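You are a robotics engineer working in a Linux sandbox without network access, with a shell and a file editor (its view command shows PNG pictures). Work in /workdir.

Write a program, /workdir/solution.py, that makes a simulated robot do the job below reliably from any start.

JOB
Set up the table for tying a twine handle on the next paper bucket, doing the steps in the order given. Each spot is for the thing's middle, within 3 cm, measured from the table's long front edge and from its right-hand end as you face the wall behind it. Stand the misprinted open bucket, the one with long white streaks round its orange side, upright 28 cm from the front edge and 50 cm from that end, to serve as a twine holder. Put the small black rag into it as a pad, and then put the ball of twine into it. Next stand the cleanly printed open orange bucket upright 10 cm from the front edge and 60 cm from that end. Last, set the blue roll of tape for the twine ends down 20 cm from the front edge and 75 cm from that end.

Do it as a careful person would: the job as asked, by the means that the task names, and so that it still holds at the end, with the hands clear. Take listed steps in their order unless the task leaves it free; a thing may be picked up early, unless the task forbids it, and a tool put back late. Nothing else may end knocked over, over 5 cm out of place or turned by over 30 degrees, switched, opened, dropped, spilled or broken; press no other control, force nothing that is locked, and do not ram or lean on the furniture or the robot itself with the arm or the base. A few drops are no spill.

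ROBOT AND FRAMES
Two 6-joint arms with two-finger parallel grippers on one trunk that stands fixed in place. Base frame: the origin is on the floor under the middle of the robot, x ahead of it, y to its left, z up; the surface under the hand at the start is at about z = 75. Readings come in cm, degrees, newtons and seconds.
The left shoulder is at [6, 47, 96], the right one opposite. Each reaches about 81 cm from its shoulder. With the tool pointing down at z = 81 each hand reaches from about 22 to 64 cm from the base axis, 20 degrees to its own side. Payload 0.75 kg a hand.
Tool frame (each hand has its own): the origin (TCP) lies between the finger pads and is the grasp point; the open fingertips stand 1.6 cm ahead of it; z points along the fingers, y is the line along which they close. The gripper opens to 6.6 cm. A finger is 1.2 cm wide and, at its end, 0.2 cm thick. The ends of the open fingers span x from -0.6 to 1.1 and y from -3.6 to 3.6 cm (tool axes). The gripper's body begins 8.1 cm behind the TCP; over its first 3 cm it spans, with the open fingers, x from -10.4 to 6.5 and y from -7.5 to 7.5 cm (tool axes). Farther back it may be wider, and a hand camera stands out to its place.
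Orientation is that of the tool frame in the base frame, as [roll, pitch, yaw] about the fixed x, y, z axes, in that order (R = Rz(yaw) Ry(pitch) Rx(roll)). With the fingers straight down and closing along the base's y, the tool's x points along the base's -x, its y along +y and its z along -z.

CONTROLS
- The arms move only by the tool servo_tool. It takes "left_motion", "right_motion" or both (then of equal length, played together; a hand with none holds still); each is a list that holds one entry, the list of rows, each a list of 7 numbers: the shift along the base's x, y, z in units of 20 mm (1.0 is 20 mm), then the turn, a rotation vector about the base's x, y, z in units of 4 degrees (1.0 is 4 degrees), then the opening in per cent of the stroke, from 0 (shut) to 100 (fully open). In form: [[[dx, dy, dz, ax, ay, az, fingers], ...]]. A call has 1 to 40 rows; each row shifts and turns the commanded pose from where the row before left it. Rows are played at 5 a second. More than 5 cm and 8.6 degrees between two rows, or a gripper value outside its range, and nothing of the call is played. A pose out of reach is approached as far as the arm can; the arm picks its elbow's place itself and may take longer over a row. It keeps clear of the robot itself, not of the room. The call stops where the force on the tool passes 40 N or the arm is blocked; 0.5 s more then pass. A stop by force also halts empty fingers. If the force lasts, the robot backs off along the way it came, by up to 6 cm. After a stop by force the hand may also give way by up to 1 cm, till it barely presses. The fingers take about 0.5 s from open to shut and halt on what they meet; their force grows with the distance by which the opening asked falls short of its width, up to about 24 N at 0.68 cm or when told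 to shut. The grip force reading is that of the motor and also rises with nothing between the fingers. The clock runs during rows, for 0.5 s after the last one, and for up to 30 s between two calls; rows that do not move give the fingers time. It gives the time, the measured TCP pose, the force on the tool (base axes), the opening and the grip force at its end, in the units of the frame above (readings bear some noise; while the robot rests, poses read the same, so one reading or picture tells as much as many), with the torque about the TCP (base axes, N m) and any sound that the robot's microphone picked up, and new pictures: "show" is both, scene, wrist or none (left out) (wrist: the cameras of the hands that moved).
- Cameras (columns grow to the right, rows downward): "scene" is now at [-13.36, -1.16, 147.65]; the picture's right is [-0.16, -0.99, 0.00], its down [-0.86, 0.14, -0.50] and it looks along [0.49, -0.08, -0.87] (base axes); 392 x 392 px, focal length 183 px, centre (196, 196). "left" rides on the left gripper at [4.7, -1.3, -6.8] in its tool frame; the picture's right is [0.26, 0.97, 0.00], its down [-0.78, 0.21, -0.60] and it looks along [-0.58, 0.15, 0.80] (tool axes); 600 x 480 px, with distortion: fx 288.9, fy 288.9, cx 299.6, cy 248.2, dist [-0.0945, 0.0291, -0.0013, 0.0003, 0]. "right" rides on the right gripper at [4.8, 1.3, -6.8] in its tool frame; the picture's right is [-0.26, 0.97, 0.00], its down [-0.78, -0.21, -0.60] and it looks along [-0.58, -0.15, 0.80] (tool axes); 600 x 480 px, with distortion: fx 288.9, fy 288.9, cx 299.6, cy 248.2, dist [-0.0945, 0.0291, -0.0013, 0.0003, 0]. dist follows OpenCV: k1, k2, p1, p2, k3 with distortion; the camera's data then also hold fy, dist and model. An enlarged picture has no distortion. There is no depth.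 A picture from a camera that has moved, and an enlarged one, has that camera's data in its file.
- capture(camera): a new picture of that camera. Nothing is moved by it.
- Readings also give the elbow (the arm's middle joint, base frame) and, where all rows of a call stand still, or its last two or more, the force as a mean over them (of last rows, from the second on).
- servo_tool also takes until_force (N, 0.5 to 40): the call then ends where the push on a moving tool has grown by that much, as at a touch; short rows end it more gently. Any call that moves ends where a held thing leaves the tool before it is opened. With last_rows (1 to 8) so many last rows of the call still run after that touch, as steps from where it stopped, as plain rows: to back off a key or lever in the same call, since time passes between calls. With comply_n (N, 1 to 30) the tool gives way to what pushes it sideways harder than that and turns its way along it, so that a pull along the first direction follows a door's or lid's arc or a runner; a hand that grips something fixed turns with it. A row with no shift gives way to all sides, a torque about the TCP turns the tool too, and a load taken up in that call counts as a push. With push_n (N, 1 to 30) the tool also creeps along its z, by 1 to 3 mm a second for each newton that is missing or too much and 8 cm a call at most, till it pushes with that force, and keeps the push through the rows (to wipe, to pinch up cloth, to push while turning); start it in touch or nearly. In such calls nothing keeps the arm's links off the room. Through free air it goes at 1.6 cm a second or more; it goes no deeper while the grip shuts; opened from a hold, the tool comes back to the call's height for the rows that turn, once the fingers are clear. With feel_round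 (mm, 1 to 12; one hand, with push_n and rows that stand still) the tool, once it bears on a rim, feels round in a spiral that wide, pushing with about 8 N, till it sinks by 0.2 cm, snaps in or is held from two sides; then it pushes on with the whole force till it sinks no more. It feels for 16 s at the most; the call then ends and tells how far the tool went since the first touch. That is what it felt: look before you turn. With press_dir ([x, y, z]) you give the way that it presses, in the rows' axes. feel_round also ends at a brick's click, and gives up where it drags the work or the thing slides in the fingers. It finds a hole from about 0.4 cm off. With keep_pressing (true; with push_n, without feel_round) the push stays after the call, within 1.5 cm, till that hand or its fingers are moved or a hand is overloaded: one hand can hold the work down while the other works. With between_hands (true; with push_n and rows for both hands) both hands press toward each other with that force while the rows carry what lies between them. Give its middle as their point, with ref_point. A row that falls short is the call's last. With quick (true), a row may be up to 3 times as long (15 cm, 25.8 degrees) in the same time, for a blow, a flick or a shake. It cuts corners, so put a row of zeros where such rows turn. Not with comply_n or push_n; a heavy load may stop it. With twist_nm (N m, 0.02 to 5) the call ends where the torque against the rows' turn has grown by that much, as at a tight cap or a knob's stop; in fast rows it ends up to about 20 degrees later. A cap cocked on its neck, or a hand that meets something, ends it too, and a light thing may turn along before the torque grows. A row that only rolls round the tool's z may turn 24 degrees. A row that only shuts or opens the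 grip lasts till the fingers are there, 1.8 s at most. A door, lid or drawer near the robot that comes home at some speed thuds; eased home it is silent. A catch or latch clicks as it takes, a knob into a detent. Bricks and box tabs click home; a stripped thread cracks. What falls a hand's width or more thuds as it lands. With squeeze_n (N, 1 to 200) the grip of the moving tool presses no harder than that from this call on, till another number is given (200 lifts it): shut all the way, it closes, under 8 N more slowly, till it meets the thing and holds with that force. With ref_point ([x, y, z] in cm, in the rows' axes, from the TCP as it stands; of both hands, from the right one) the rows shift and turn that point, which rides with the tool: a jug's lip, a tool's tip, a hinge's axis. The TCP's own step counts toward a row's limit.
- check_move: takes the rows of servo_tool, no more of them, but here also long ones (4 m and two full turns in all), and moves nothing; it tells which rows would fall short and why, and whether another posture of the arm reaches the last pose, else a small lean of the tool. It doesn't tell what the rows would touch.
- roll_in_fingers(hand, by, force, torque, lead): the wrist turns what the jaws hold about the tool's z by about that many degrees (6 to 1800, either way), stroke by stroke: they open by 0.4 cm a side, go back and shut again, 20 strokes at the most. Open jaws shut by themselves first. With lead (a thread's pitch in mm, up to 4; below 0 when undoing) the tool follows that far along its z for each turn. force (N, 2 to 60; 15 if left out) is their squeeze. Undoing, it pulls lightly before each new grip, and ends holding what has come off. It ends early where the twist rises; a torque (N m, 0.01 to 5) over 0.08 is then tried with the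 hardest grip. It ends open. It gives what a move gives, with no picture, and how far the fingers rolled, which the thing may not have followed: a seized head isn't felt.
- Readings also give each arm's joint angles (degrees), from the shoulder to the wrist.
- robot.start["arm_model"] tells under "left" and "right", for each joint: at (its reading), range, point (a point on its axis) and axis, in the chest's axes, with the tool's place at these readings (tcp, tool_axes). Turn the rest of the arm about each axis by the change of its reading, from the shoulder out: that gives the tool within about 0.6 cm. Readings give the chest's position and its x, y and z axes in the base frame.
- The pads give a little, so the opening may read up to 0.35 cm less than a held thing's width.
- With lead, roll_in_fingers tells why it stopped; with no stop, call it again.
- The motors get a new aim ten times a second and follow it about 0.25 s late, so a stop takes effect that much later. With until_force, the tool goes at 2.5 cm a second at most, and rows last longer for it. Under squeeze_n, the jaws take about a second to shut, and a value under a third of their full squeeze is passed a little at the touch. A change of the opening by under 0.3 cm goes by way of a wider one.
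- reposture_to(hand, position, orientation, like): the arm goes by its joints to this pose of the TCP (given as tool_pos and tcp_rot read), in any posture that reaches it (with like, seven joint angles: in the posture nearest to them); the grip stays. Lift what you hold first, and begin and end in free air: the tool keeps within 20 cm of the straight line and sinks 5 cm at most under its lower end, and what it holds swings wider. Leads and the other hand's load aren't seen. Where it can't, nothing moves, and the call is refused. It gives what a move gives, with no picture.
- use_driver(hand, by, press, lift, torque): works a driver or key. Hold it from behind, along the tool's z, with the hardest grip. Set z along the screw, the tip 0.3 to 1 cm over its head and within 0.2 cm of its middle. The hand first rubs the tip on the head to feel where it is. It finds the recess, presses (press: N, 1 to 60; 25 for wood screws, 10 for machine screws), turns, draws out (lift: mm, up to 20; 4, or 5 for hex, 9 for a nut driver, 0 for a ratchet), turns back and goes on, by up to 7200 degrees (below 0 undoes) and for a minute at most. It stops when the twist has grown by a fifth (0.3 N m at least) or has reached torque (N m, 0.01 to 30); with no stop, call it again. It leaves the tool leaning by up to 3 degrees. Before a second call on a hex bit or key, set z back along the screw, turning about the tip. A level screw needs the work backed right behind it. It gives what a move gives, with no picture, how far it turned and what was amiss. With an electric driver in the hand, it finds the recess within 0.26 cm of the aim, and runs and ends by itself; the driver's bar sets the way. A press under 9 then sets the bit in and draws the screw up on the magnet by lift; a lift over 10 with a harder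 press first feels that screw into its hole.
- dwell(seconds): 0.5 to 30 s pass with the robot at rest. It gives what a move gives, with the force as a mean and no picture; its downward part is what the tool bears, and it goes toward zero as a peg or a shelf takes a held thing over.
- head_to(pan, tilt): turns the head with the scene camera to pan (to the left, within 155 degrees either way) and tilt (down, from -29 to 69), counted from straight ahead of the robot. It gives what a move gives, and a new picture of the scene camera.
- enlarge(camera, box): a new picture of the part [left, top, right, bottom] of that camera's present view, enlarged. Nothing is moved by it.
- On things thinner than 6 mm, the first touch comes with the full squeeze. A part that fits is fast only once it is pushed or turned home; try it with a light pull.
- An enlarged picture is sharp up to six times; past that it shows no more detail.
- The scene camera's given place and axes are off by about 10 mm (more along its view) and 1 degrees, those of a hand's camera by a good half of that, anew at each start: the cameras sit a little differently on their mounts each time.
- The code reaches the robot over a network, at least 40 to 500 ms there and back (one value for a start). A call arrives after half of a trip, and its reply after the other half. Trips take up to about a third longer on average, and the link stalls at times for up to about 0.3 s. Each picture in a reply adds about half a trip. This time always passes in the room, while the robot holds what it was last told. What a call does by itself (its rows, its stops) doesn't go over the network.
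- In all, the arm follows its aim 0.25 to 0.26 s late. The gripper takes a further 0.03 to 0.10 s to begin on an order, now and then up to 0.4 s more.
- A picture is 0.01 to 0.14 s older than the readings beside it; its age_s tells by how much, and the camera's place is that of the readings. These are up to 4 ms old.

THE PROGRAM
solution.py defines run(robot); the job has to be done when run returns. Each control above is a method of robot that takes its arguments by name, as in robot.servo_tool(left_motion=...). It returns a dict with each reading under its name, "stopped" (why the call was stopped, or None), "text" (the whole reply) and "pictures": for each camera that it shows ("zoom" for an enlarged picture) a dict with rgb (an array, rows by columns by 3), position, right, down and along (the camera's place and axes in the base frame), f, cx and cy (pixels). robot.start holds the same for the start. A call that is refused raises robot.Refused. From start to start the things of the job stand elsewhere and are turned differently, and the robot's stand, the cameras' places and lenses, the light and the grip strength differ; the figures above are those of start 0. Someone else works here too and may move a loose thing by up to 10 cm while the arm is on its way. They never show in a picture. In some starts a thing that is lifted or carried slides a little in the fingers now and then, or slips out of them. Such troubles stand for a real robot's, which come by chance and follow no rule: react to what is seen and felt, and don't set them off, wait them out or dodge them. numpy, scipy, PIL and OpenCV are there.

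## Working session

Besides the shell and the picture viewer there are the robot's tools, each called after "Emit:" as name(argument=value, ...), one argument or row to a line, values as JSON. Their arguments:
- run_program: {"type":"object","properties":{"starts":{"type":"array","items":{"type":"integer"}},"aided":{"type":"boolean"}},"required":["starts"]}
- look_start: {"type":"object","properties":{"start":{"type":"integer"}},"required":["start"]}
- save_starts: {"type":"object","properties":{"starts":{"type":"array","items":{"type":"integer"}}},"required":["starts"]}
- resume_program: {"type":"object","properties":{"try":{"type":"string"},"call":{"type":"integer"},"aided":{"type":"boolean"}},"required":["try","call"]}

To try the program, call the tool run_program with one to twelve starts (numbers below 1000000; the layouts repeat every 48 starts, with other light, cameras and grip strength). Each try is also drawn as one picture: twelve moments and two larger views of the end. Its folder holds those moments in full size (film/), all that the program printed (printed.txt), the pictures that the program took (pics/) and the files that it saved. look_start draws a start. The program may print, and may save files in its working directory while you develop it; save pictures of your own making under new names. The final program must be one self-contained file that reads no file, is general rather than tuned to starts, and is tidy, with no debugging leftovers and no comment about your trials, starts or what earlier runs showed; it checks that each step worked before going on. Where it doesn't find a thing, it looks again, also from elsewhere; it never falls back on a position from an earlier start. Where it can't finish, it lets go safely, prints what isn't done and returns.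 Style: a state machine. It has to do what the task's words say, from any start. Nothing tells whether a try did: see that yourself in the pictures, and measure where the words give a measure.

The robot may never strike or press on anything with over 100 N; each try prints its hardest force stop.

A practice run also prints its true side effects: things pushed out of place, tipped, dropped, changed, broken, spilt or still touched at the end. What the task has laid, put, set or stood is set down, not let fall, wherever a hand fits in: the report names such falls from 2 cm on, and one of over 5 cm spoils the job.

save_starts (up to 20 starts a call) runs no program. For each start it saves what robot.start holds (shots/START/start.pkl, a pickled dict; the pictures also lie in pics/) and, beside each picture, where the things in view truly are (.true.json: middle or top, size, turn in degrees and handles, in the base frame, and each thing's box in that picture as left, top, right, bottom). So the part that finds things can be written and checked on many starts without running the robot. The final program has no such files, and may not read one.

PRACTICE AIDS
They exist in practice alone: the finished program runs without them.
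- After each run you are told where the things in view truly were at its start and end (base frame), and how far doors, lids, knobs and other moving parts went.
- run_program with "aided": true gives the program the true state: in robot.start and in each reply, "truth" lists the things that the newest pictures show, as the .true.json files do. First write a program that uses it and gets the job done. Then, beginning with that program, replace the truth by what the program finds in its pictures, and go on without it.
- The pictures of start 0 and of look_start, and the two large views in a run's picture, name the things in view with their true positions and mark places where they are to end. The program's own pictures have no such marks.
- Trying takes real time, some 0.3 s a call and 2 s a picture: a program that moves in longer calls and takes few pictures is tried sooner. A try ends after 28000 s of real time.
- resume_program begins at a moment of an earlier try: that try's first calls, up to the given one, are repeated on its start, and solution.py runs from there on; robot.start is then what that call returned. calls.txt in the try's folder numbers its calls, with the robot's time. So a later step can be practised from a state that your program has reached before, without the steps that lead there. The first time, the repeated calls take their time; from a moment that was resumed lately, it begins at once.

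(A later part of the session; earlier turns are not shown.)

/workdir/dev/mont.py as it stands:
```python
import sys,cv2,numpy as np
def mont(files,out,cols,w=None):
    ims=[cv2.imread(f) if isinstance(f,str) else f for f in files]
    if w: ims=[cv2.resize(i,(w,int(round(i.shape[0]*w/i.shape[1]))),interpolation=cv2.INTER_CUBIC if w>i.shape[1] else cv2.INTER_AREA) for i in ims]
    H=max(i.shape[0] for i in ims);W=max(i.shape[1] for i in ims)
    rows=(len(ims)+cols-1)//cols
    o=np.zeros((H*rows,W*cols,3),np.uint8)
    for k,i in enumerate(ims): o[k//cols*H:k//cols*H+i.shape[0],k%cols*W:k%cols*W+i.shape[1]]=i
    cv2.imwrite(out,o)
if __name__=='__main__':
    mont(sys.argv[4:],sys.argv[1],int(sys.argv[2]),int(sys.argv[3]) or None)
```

```bash
cd /workdir/runs; grep -v look 006_start0/printed.txt | cut -c1-170 | head -62;  python3 /workdir/dev/mont.py /workdir/dev/m1.png 4 450 $(ls 006_start0/pics/*left.png | sed -n 3,10p) $(ls 006_start1/pics/*left.png | sed -n 5,12p)
```

```text
[ 4.86095783 -1.46414881 -7.13405795]
[ 4.62252792  1.28115056 -6.74368587]
1 left true [49.49 15.84 98.57] lag [-0.41  0.13 -0.02] [-0.2  0.4  0.1] F [-17.4, 9.6, -3.2] w 6.59 0.2 None t 4.0 []
== straddle 2.5 200
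3 left true [52.93 13.61 87.23] lag [-0.25  0.34  0.1 ] [-0.2  0.2  0.1] F [-20.4, 13.5, -0.8] w 6.59 0.1 None t 6.4 []
4 left true [53.32 13.26 85.02] lag [-0.13  0.2   0.36] [-0.3 -0.1  0.1] F [1.3, 0.2, 5.3] w 6.59 0.0 None t 7.7 []
6 left true [53.42 13.24 82.27] lag [-0.38  0.57 -0.04] [-0.1  0.5  0.1] F [-19.8, 14.0, 3.4] w 6.59 0.0 None t 9.9 []
7 left true [53.81 12.77 82.54] lag [-0.24  0.45 -0.18] [-0.3  0.2 -0. ] F [-21.6, 17.1, 0.4] w 6.59 0.0 None t 11.1 []
8 left true [53.8  12.76 82.53] lag [-0.13  0.32 -0.33] [-0.3  0.2 -0. ] F [6.6, -3.6, 2.6] w 6.59 0.1 None t 12.2 []
9 left true [53.68 12.79 82.4 ] lag [-0.25  0.35 -0.45] [-0.1  0.5  0. ] F [-10.2, 7.8, 1.1] w 5.05 20.3 None t 13.9 []
    ball of twine {'centre': [53.7, 12.7, 78.7], 'yaw': 126.0, 'tilt': 0, 'foot_top_z': [75.1, 82.3]}
10 left true [53.24 13.08 83.85] lag [-0.7   0.62 -2.97] [1.3 2.6 0. ] F [4.1, -1.8, -8.4] w 5.05 20.5 None t 18.0 []
    ball of twine {'centre': [53.2, 13.1, 80.1], 'yaw': 126.0, 'tilt': 3, 'foot_top_z': [76.3, 83.9]}
11 left true [53.75 12.7  82.77] lag [-0.18  0.26 -0.09] [-0.2  0.3  0.2] F [4.0, -3.0, 3.3] w 5.05 20.6 None t 20.3 []
    ball of twine {'centre': [53.8, 12.6, 79.0], 'yaw': 126.0, 'tilt': 0, 'foot_top_z': [75.4, 82.7]}
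12 left true [53.72 12.73 82.59] lag [-0.2   0.29 -0.27] [-0.2  0.3  0.2] F [7.4, -3.9, 3.6] w 6.56 0.0 None t 22.1 []
13 left true [53.54 12.85 86.93] lag [-0.41  0.4  -2.88] [1.1 2.5 0.1] F [3.1, -1.1, -8.2] w 6.56 0.0 None t 23.7 []
    ball of twine {'centre': [53.8, 12.6, 78.6], 'yaw': 126.0, 'tilt': 0, 'foot_top_z': [75.0, 82.2]}
== straddle 2.1 200
14 left true [52.58 13.54 84.8 ] lag [-0.49  0.36 -2.3 ] [0.9 2.  0.4] F [25.2, -17.5, -2.3] w 6.56 0.0 None t 25.1 []
15 left true [53.07 13.2  84.46] lag [-0.28  0.24 -0.2 ] [-0.3  0.3  0.2] F [7.2, -5.8, 4.0] w 6.56 0.0 None t 26.5 []
17 left true [53.51 12.85 82.32] lag [-0.39  0.36 -0.16] [-0.1  0.4  0.3] F [-15.4, 12.1, 2.8] w 6.56 0.0 None t 28.7 []
18 left true [53.55 12.81 82.18] lag [-0.35  0.32 -0.3 ] [-0.1  0.4  0.3] F [-22.0, 15.5, 0.6] w 5.16 20.0 None t 30.4 []
    ball of twine {'centre': [53.8, 12.6, 78.6], 'yaw': 126.0, 'tilt': 0, 'foot_top_z': [75.0, 82.2]}
19 left true [53.25 13.04 83.78] lag [-0.67  0.53 -2.67] [1.1 2.3 0.2] F [-0.6, 0.7, -7.3] w 5.16 19.1 None t 34.5 []
    ball of twine {'centre': [53.4, 12.9, 80.2], 'yaw': 126.0, 'tilt': 2, 'foot_top_z': [76.4, 84.0]}
20 left true [53.8  12.6  82.59] lag [-0.1   0.11  0.1 ] [-0.3  0.2  0.4] F [2.3, -1.3, 4.5] w 5.16 19.5 None t 36.8 []
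    ball of twine {'centre': [54.1, 12.4, 79.0], 'yaw': 126.0, 'tilt': 0, 'foot_top_z': [75.4, 82.6]}
21 left true [53.76 12.58 82.5 ] lag [-0.14  0.09  0.01] [-0.4  0.2  0.1] F [3.1, -1.6, 4.6] w 6.56 0.1 None t 38.6 []
22 left true [53.38 12.83 86.58] lag [-0.55  0.33 -2.86] [ 1.1  2.7 -0.1] F [0.1, -0.4, -8.5] w 6.56 0.1 None t 40.1 []
    ball of twine {'centre': [54.1, 12.3, 78.6], 'yaw': 126.0, 'tilt': 0, 'foot_top_z': [75.0, 82.2]}
== straddle 2.1 8
23 left true [52.99 13.13 84.67] lag [-0.38  0.24 -2.43] [0.9 2.3 0.3] F [26.6, -17.7, -1.9] w 6.56 0.0 None t 41.4 []
24 left true [53.59 12.69 84.59] lag [-0.06  0.03 -0.06] [-0.3  0.4  0.2] F [7.0, -3.2, 5.0] w 6.56 0.0 None t 42.7 []
26 left true [53.84 12.52 82.64] lag [-0.14  0.11  0.29] [-0.6  0.   0.2] F [3.4, -2.7, 6.4] w 6.56 0.1 None t 44.9 []
27 left true [53.82 12.57 82.22] lag [-0.24  0.22  0.22] [-0.4  0.2  0.2] F [-4.3, 3.1, 5.5] w 6.56 0.5 None t 46.0 []
28 left true [53.87 12.54 82.1 ] lag [-0.19  0.19  0.1 ] [-0.5  0.1  0.3] F [-11.0, 7.7, 3.6] w 5.99 5.9 None t 47.8 []
    ball of twine {'centre': [54.1, 12.3, 78.6], 'yaw': 126.0, 'tilt': 0, 'foot_top_z': [75.0, 82.2]}
29 left true [53.45 12.82 83.59] lag [-0.63  0.45 -2.37] [0.9 2.2 0.4] F [-3.8, 3.4, -6.9] w 5.83 6.4 None t 51.9 []
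    ball of twine {'centre': [53.6, 12.6, 80.1], 'yaw': 126.0, 'tilt': 1, 'foot_top_z': [76.4, 83.8]}
30 left true [53.84 12.5  82.12] lag [-0.22  0.16  0.12] [-0.4  0.1  0. ] F [2.6, -2.3, 4.8] w 5.83 6.4 None t 54.1 []
    ball of twine {'centre': [54.1, 12.2, 78.6], 'yaw': 126.0, 'tilt': 1, 'foot_top_z': [74.9, 82.3]}
31 left true [53.84 12.48 82.04] lag [-0.22  0.13  0.04] [-0.5  0.2  0. ] F [-10.3, 6.7, 2.6] w 6.59 0.0 None t 56.0 []
32 left true [53.42 12.78 86.15] lag [-0.67  0.42 -2.8 ] [ 1.   2.6 -0.2] F [2.9, -2.0, -7.0] w 6.59 0.1 None t 57.6 []
    ball of twine {'centre': [54.2, 12.2, 78.6], 'yaw': 126.0, 'tilt': 0, 'foot_top_z': [75.0, 82.2]}
== straddle 1.75 200
33 left true [52.85 13.23 84.74] lag [-0.62  0.43 -2.36] [0.8 2.4 0.1] F [26.3, -19.2, -2.7] w 6.59 0.0 None t 58.8 []
34 left true [53.54 12.72 84.71] lag [-0.21  0.16  0.06] [-0.6  0.3  0.1] F [3.7, -3.1, 5.3] w 6.59 0.1 None t 60.2 []
36 left true [53.88 12.46 81.9 ] lag [-0.39  0.32  0.02] [-0.4  0.5  0.2] F [-20.0, 15.1, 5.0] w 6.59 0.1 None t 62.6 []
37 left true [53.94 12.46 81.68] lag [-0.33  0.33 -0.2 ] [-0.3  0.6  0.1] F [-21.6, 15.0, 2.3] w 5.45 20.2 None t 64.4 []
    ball of twine {'centre': [54.2, 12.1, 78.6], 'yaw': 125.0, 'tilt': 0, 'foot_top_z': [75.0, 82.2]}
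38 left true [53.59 12.68 83.16] lag [-0.69  0.52 -2.68] [0.9 2.4 0.2] F [-1.0, 1.2, -8.0] w 5.45 19.8 None t 68.4 []
    ball of twine {'centre': [53.7, 12.3, 80.1], 'yaw': 125.0, 'tilt': 2, 'foot_top_z': [76.3, 83.9]}
39 left true [54.06 12.31 81.97] lag [-0.2   0.18  0.09] [-0.5  0.2  0.3] F [2.8, -1.8, 4.4] w 5.45 19.7 None t 70.7 []
    ball of twine {'centre': [54.3, 11.9, 78.9], 'yaw': 125.0, 'tilt': 0, 'foot_top_z': [75.2, 82.5]}
40 left true [54.04 12.27 81.71] lag [-0.22  0.14 -0.17] [-0.7  0.2  0.1] F [5.5, -4.7, 5.1] w 6.59 0.1 None t 72.6 []
41 left true [53.69 12.56 85.97] lag [-0.6   0.41 -2.87] [ 1.   2.6 -0.1] F [0.0, 0.6, -7.7] w 6.59 0.1 None t 74.1 []
    ball of twine {'centre': [54.0, 12.1, 78.6], 'yaw': 123.0, 'tilt': 0, 'foot_top_z': [75.0, 82.2]}
```

View /workdir/dev/m1.png

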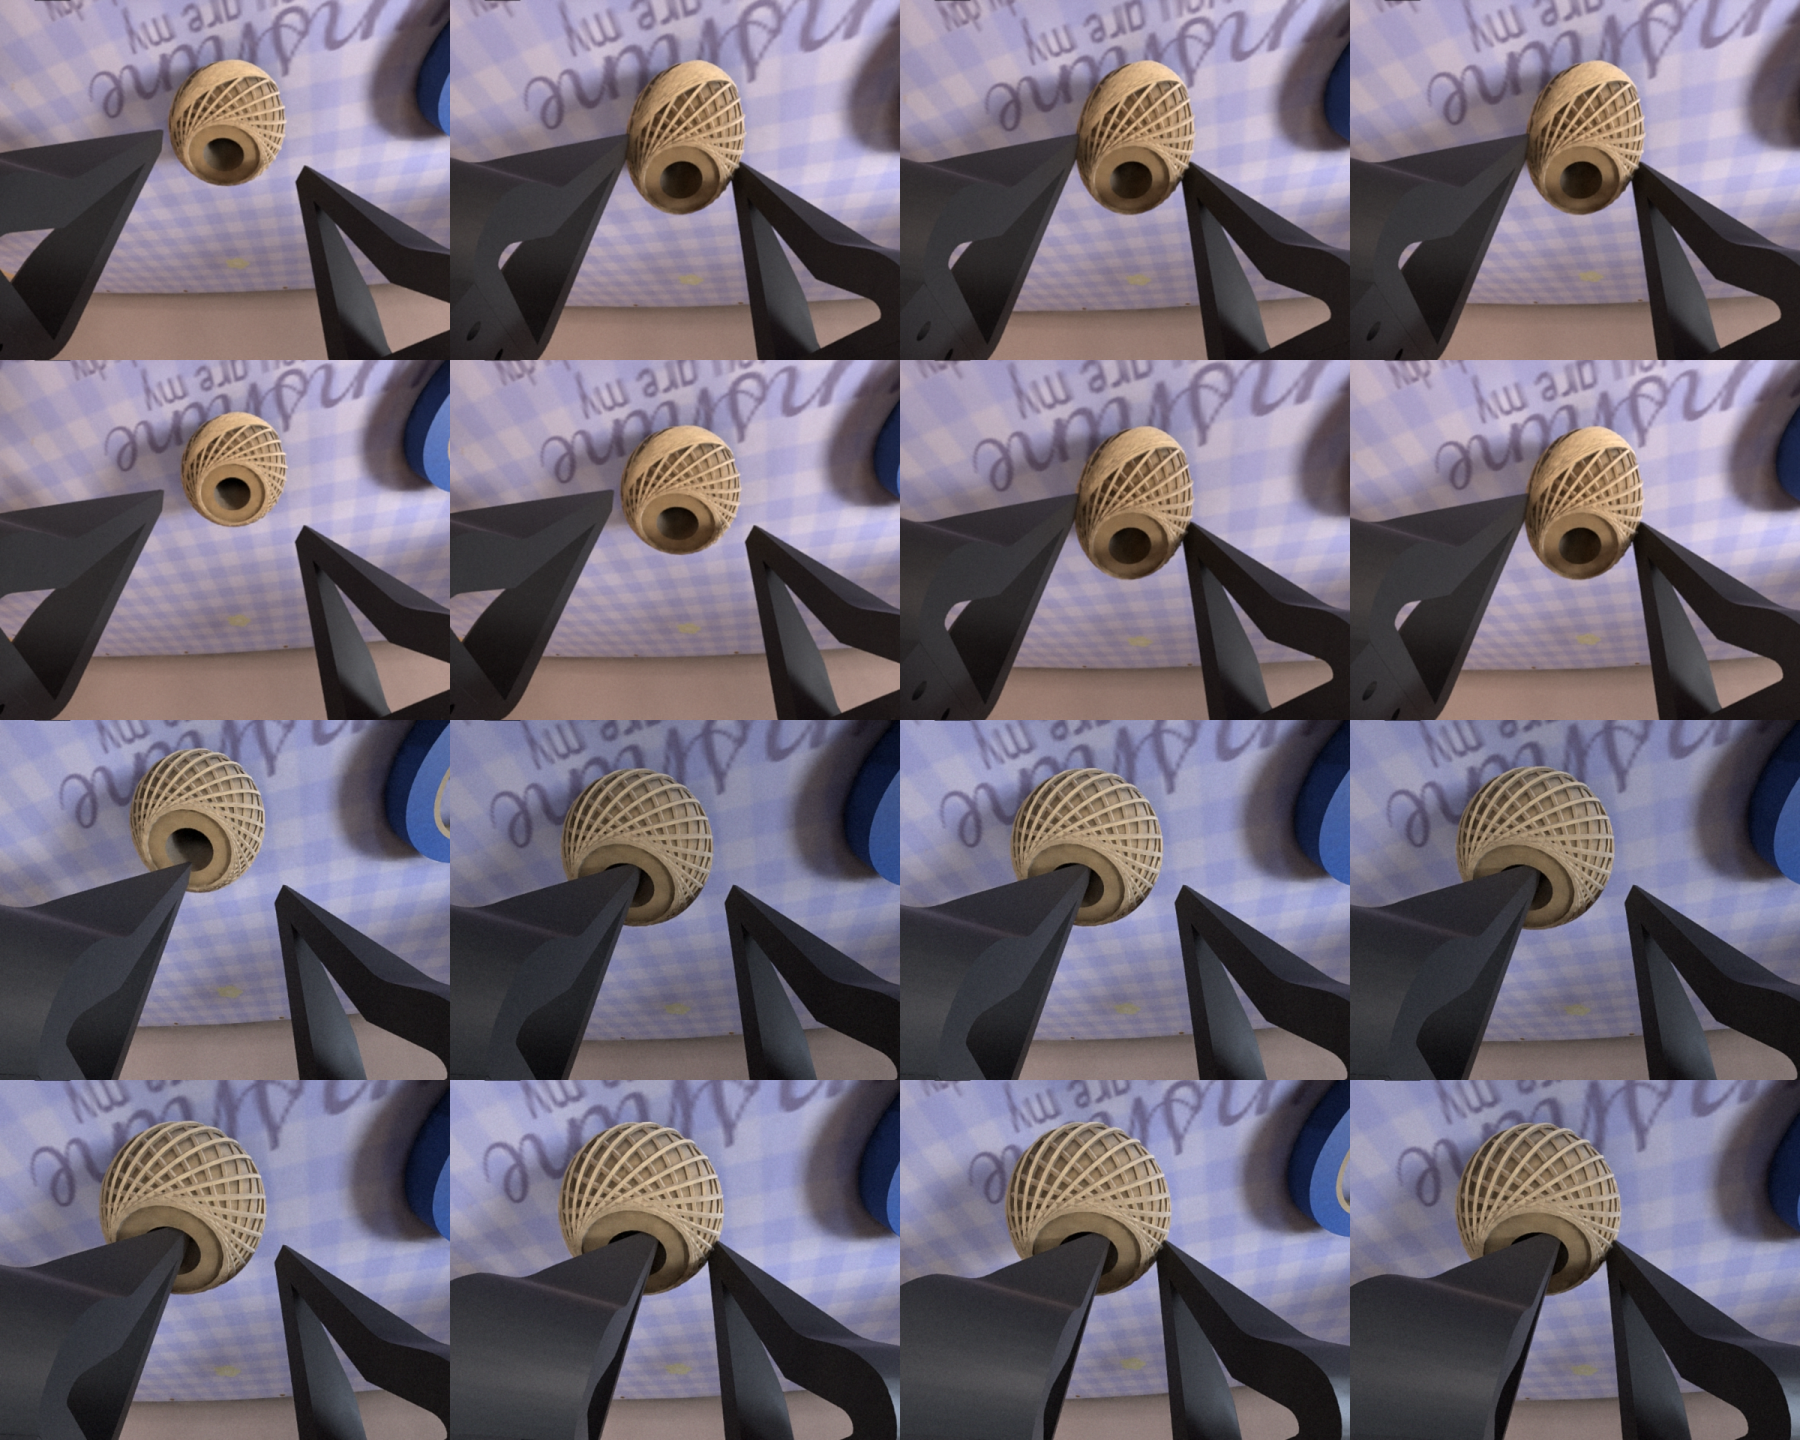

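```bash
cd /workdir; ls; ls dev src runs; cat src/a_base.py
```

```text
dev
pics
runs
shots
solution.py
src
start0
dev:
cloth.py
common.py
e1.py
e2.py
e3.py
e4.py
explib.py
explib2.py
m1.png
m2.png
mont.py
t1.py
t2.py
t3.py
t4.py
t5.py
t6.py
t7.py
t8.py
tab.py

runs:
002_start1
004_start0
005_start0
006_start0
006_start1

src:
a_base.py
b_arm.py
"""Sets up the table for tying a twine handle on a paper bucket.

The checks of the tablecloth serve as a ruler: every picture is registered to
them, which gives the true pose of its camera, and so of the hand that bears it.
All lengths are in cm, all places in the base frame as the cloth fixes it.
"""
import cv2
import numpy as np
from scipy.ndimage import map_coordinates
from scipy.optimize import least_squares
from scipy.spatial.transform import Rotation

TABLE_Z = 75.0
CHECK = 4.242                                # period of the cloth's pattern
UP = np.array([0.0, 0.0, 1.0])
DOWN = np.diag([-1.0, 1.0, -1.0])            # tool axes with the fingers down


def unit(v):
    v = np.asarray(v, float)
    return v / np.maximum(np.linalg.norm(v, axis=-1, keepdims=True), 1e-9)


def norm(v):
    return np.linalg.norm(v, axis=-1)


def turn(rotvec):
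    """Matrix of a rotation vector in radians."""
    return Rotation.from_rotvec(rotvec).as_matrix()


def rotvec(matrix):
    return Rotation.from_matrix(matrix).as_rotvec()


def heading(degrees):
    a = np.radians(degrees)
    return np.stack([np.cos(a), np.sin(a), np.zeros_like(a)], -1)


def at_height(xy, z):
    xy = np.asarray(xy, float)[..., :2]
    return np.concatenate([xy, np.full(xy.shape[:-1] + (1,), float(z))], -1)


def ring(radius, z, count):
    return radius * heading(np.arange(count) * 360.0 / count) + z * UP


def blur(image, sigma):
    return cv2.GaussianBlur(np.asarray(image, np.float32), (0, 0), sigma)


def lookup(image, uv):
    return map_coordinates(image, [uv[..., 1], uv[..., 0]], order=1, mode="nearest")


def wrap(value, period):
    return (value + period / 2) % period - period / 2


# ---------------------------------------------------------------- pictures

class View:
    """A picture with the pose (R: rows right, down, along; C: place) of its camera."""

    def __init__(self, picture):
        self.rgb = picture["rgb"]
        self.R = Rotation.from_matrix([picture[k] for k in ("right", "down", "along")]).as_matrix()
        self.C = np.array(picture["position"], float)
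        self.f = np.array([picture["f"], picture.get("fy", picture["f"])], float)
        self.centre = np.array([picture["cx"], picture["cy"]], float) - 0.5
        self.dist = np.array(picture.get("dist", np.zeros(5)), float)
        self.size = np.array(self.rgb.shape[1::-1])
        self.smooth = blur(self.rgb, 0.8)
        self.cloth_colour = None

    def project(self, points):
        c = (np.asarray(points, float) - self.C) @ self.R.T
        depth = np.maximum(c[..., 2], 1e-3)
        x, y = c[..., 0] / depth, c[..., 1] / depth
        k1, k2, p1, p2, k3 = self.dist
        r2 = np.minimum(x * x + y * y, 2.5)
        k = 1 + r2 * (k1 + r2 * (k2 + r2 * k3))
        u = x * k + 2 * p1 * x * y + p2 * (r2 + 2 * x * x)
        v = y * k + 2 * p2 * x * y + p1 * (r2 + 2 * y * y)
        return np.clip(np.stack([u, v], -1) * self.f + self.centre, -9999, 9999)

    def rays(self, uv):
        uv = np.asarray(uv, float)
        matrix = np.array([[self.f[0], 0, self.centre[0]], [0, self.f[1], self.centre[1]], [0, 0, 1]])
        flat = cv2.undistortPointsIter(uv.reshape(-1, 1, 2), matrix, self.dist, None, None, (3, 20, 1e-6))
        flat = flat.reshape(-1, 2)
        return unit(np.c_[flat, np.ones(len(flat))] @ self.R).reshape(uv.shape[:-1] + (3,))

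    def on_plane(self, uv, z):
        d = self.rays(uv)
        return self.C + d * ((z - self.C[2]) / np.minimum(d[..., 2:], -1e-3))

    def inside(self, uv, margin=1):
        return np.all((uv >= margin) & (uv <= self.size - 1 - margin), -1)

    def sample(self, image, grid):
        """The image's values at a 2-D array of points in space; 0 outside the picture."""
        uv = self.project(grid).astype(np.float32)
        return cv2.remap(image, uv[..., 0], uv[..., 1], cv2.INTER_LINEAR)


def table_grid(x_range, y_range, step, z=TABLE_Z):
    x, y = np.meshgrid(np.arange(*x_range, step), np.arange(*y_range, step), indexing="ij")
    return np.stack([x, y, np.full_like(x, z)], -1)


def robust_solve(rows, values, weights, damping):
    x = np.zeros(rows.shape[1])
    for _ in range(5):
        residual = values - rows @ x
        spread = max(1.5 * np.median(abs(residual)), 0.01)
        w = weights / (1 + (residual / spread / 2) ** 2)
        x = np.linalg.solve(rows.T @ (rows * w[:, None]) + damping * np.eye(len(x)), rows.T @ (values * w))
    return x, spread


def fit_cloth(view, rough):
    """Turns and lifts the camera till the checks lie square and at their true size.

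    Returns (phase of the pattern in x and y, area of cloth used), or None with
    the view left as it was.
    """
    before = view.R, view.C
    log = np.log(view.smooth + 4)
    tint = log[..., 2] - log[..., 0]
    lit = (view.smooth.mean(2) > 0.3 * np.percentile(view.smooth, 75)) & (view.smooth.max(2) < 250)
    grid = table_grid((15, 100), (-65, 65), CHECK / 8)
    k = 2 * np.pi / CHECK
    waves = [np.exp(-1j * k * grid[..., i]) for i in (0, 1)]
    coarse_rounds = 6 if rough else 3
    usable = lit
    for round_ in range(coarse_rounds + 3):
        mask = cv2.erode(usable.astype(np.float32), np.ones((5, 5), np.uint8), borderValue=0)
        seen = view.sample(np.dstack([tint * mask, mask]), grid)
        dx, dy, dz = np.moveaxis(grid - view.C, -1, 0)
        w = (seen[..., 1] > 0.99) & (view.f[0] * CHECK * -dz / (dx * dx + dy * dy + dz * dz) > 5)
        signal = np.clip(seen[..., 0] - blur(seen[..., 0] * w, 5) / (blur(w, 5) + 1e-3), -0.15, 0.15) * w
        sigma = 5 if round_ < coarse_rounds else 7
        energy = np.sqrt(blur(signal ** 2, sigma) * blur(w, sigma)) + 1e-3
        local = [(blur(signal * e.real, sigma) + 1j * blur(signal * e.imag, sigma)) / energy for e in waves]
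        good = np.clip((np.minimum(*map(abs, local)) - 0.2) / 0.15, 0, 1) * w * (blur(w, sigma) > 0.6)
        if (good > 0).sum() < 200:
            view.R, view.C = before
            return None
        usable = lit & (abs(tint - np.median(seen[..., 0][good > 0])) < 0.3)
        slopes = [np.stack([-dx * dy / dz, dz + dx * dx / dz, -dy, -dx / dz], -1),
                  np.stack([-dz - dy * dy / dz, dx * dy / dz, dx, -dy / dz], -1)]
        parts = []
        if round_ < coarse_rounds:           # from the phase steps between neighbours
            for z, slope in zip(local, slopes):
                for a, b in ((np.s_[4::2, ::2], np.s_[:-4:2, ::2]), (np.s_[::2, 4::2], np.s_[::2, :-4:2])):
                    both = good[a] * good[b]
                    use = both > 0
                    parts.append(((slope[a] - slope[b])[use], np.angle(z[a] * z[b].conj())[use] / k, both[use]))
        else:                                # from the phase itself
            use = good > 0
            phase = np.array([np.angle((z * good).sum()) for z in local])
            for i, (z, slope) in enumerate(zip(local, slopes)):
                rows = np.c_[slope[use], np.tile(np.eye(2)[i], (use.sum(), 1))]
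                parts.append((rows, np.angle(z[use] * np.exp(-1j * phase[i])) / k, good[use]))
        rows, values, weights = (np.concatenate(p) for p in zip(*parts))
        if len(values) < 30:
            view.R, view.C = before
            return None
        step, spread = robust_solve(rows, values, weights, 1e-3)
        view.R = view.R @ turn(step[:3]).T
        view.C = view.C + step[3] * UP
    area = good.sum() * (CHECK / 8) ** 2
    if spread > 0.09 or area < 150 or norm(rotvec(view.R.T @ before[0])) > 0.25 or abs(view.C[2] - before[1][2]) > 4:
        view.R, view.C = before
        return None
    view.cloth_colour = np.median(view.sample(view.smooth, grid)[good > 0], 0)
    return phase / k + step[4:], area


def finger_outline():
    """Points on the outline of the open fingers (tool frame), with its direction and side there."""
    points, tangents, sides = [], [], []
    for side in (-1, 1):
        a, b = np.array([0.76, 3.275 * side, 1.58]), np.array([-0.205, 3.275 * side, 1.58])
        outer, inner = np.array([0.21, 0.417 * side, -1]), np.array([-0.352, 0.096 * side, -1])
        edges = ((a + [0, 0.235 * side, 0], outer, np.linspace(0.25, 2.6, 12), 1),
                 (a, b - a, np.linspace(0.2, 0.8, 6), -1),
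                 (b, inner, np.linspace(0.25, 4.0, 12), -1))
        for start, direction, steps, sense in edges:
            points += [start + t * direction for t in steps]
            tangents += [sense * direction] * len(steps)
            sides += [side] * len(steps)
    return np.array(points), np.array(tangents), np.array(sides)


def fit_mount(picture, mount):
    """The hand camera's pose in the tool frame, from the open fingers in its picture; None if unclear."""
    view = View(picture)
    grey = view.smooth.mean(2)
    points, tangents, sides = finger_outline()

    def outline(x):
        view.R, view.C = mount[0] @ turn(x[3:]).T, mount[1] + x[:3]
        uv = view.project(points)
        along = unit(view.project(points + 0.05 * tangents) - uv)
        return uv, np.c_[along[:, 1], -along[:, 0]] * sides[:, None]

    _, normal = outline(np.zeros(6))
    axis = np.arange(-1.7, 1.71, 0.1)
    shifts = np.stack(np.meshgrid(axis, axis, axis), -1).reshape(-1, 3)
    uv = view.project(points - shifts[:, None])
    log = np.log(blur(grey, 1.2) + 8)
    within = lookup(log, uv - 3 * normal)
    score = (np.clip(lookup(log, uv + 3 * normal) - within, -0.3, 0.8) - 0.1 * within).mean(1)
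    x = np.r_[shifts[score.argmax()], 0, 0, 0]
    for reach in (5, 3):
        uv, normal = outline(x)
        steps = np.arange(-reach, reach + 0.01, 0.25)
        line = uv[:, None] + normal[:, None] * steps[:, None]
        rise = lookup(grey, line + normal[:, None]) - lookup(grey, line - normal[:, None])
        best = (rise * np.exp(-lookup(grey, line - 3 * normal[:, None]) / 40)).argmax(1)
        edge, clear = uv + normal * steps[best, None], rise[np.arange(len(uv)), best] > 5
        fit = least_squares(lambda x: np.r_[((outline(x)[0] - edge) * normal).sum(1) * clear / 0.5,
                                            x[:3] / 0.45, x[3:] / 0.007], x, loss="soft_l1")
        x = fit.x
    agree = clear & (abs(fit.fun[:len(points)]) < 2.5)
    if min(agree[sides == side].mean() for side in (-1, 1)) < 0.6:
        return None
    outline(x)
    return view.R, view.C
```

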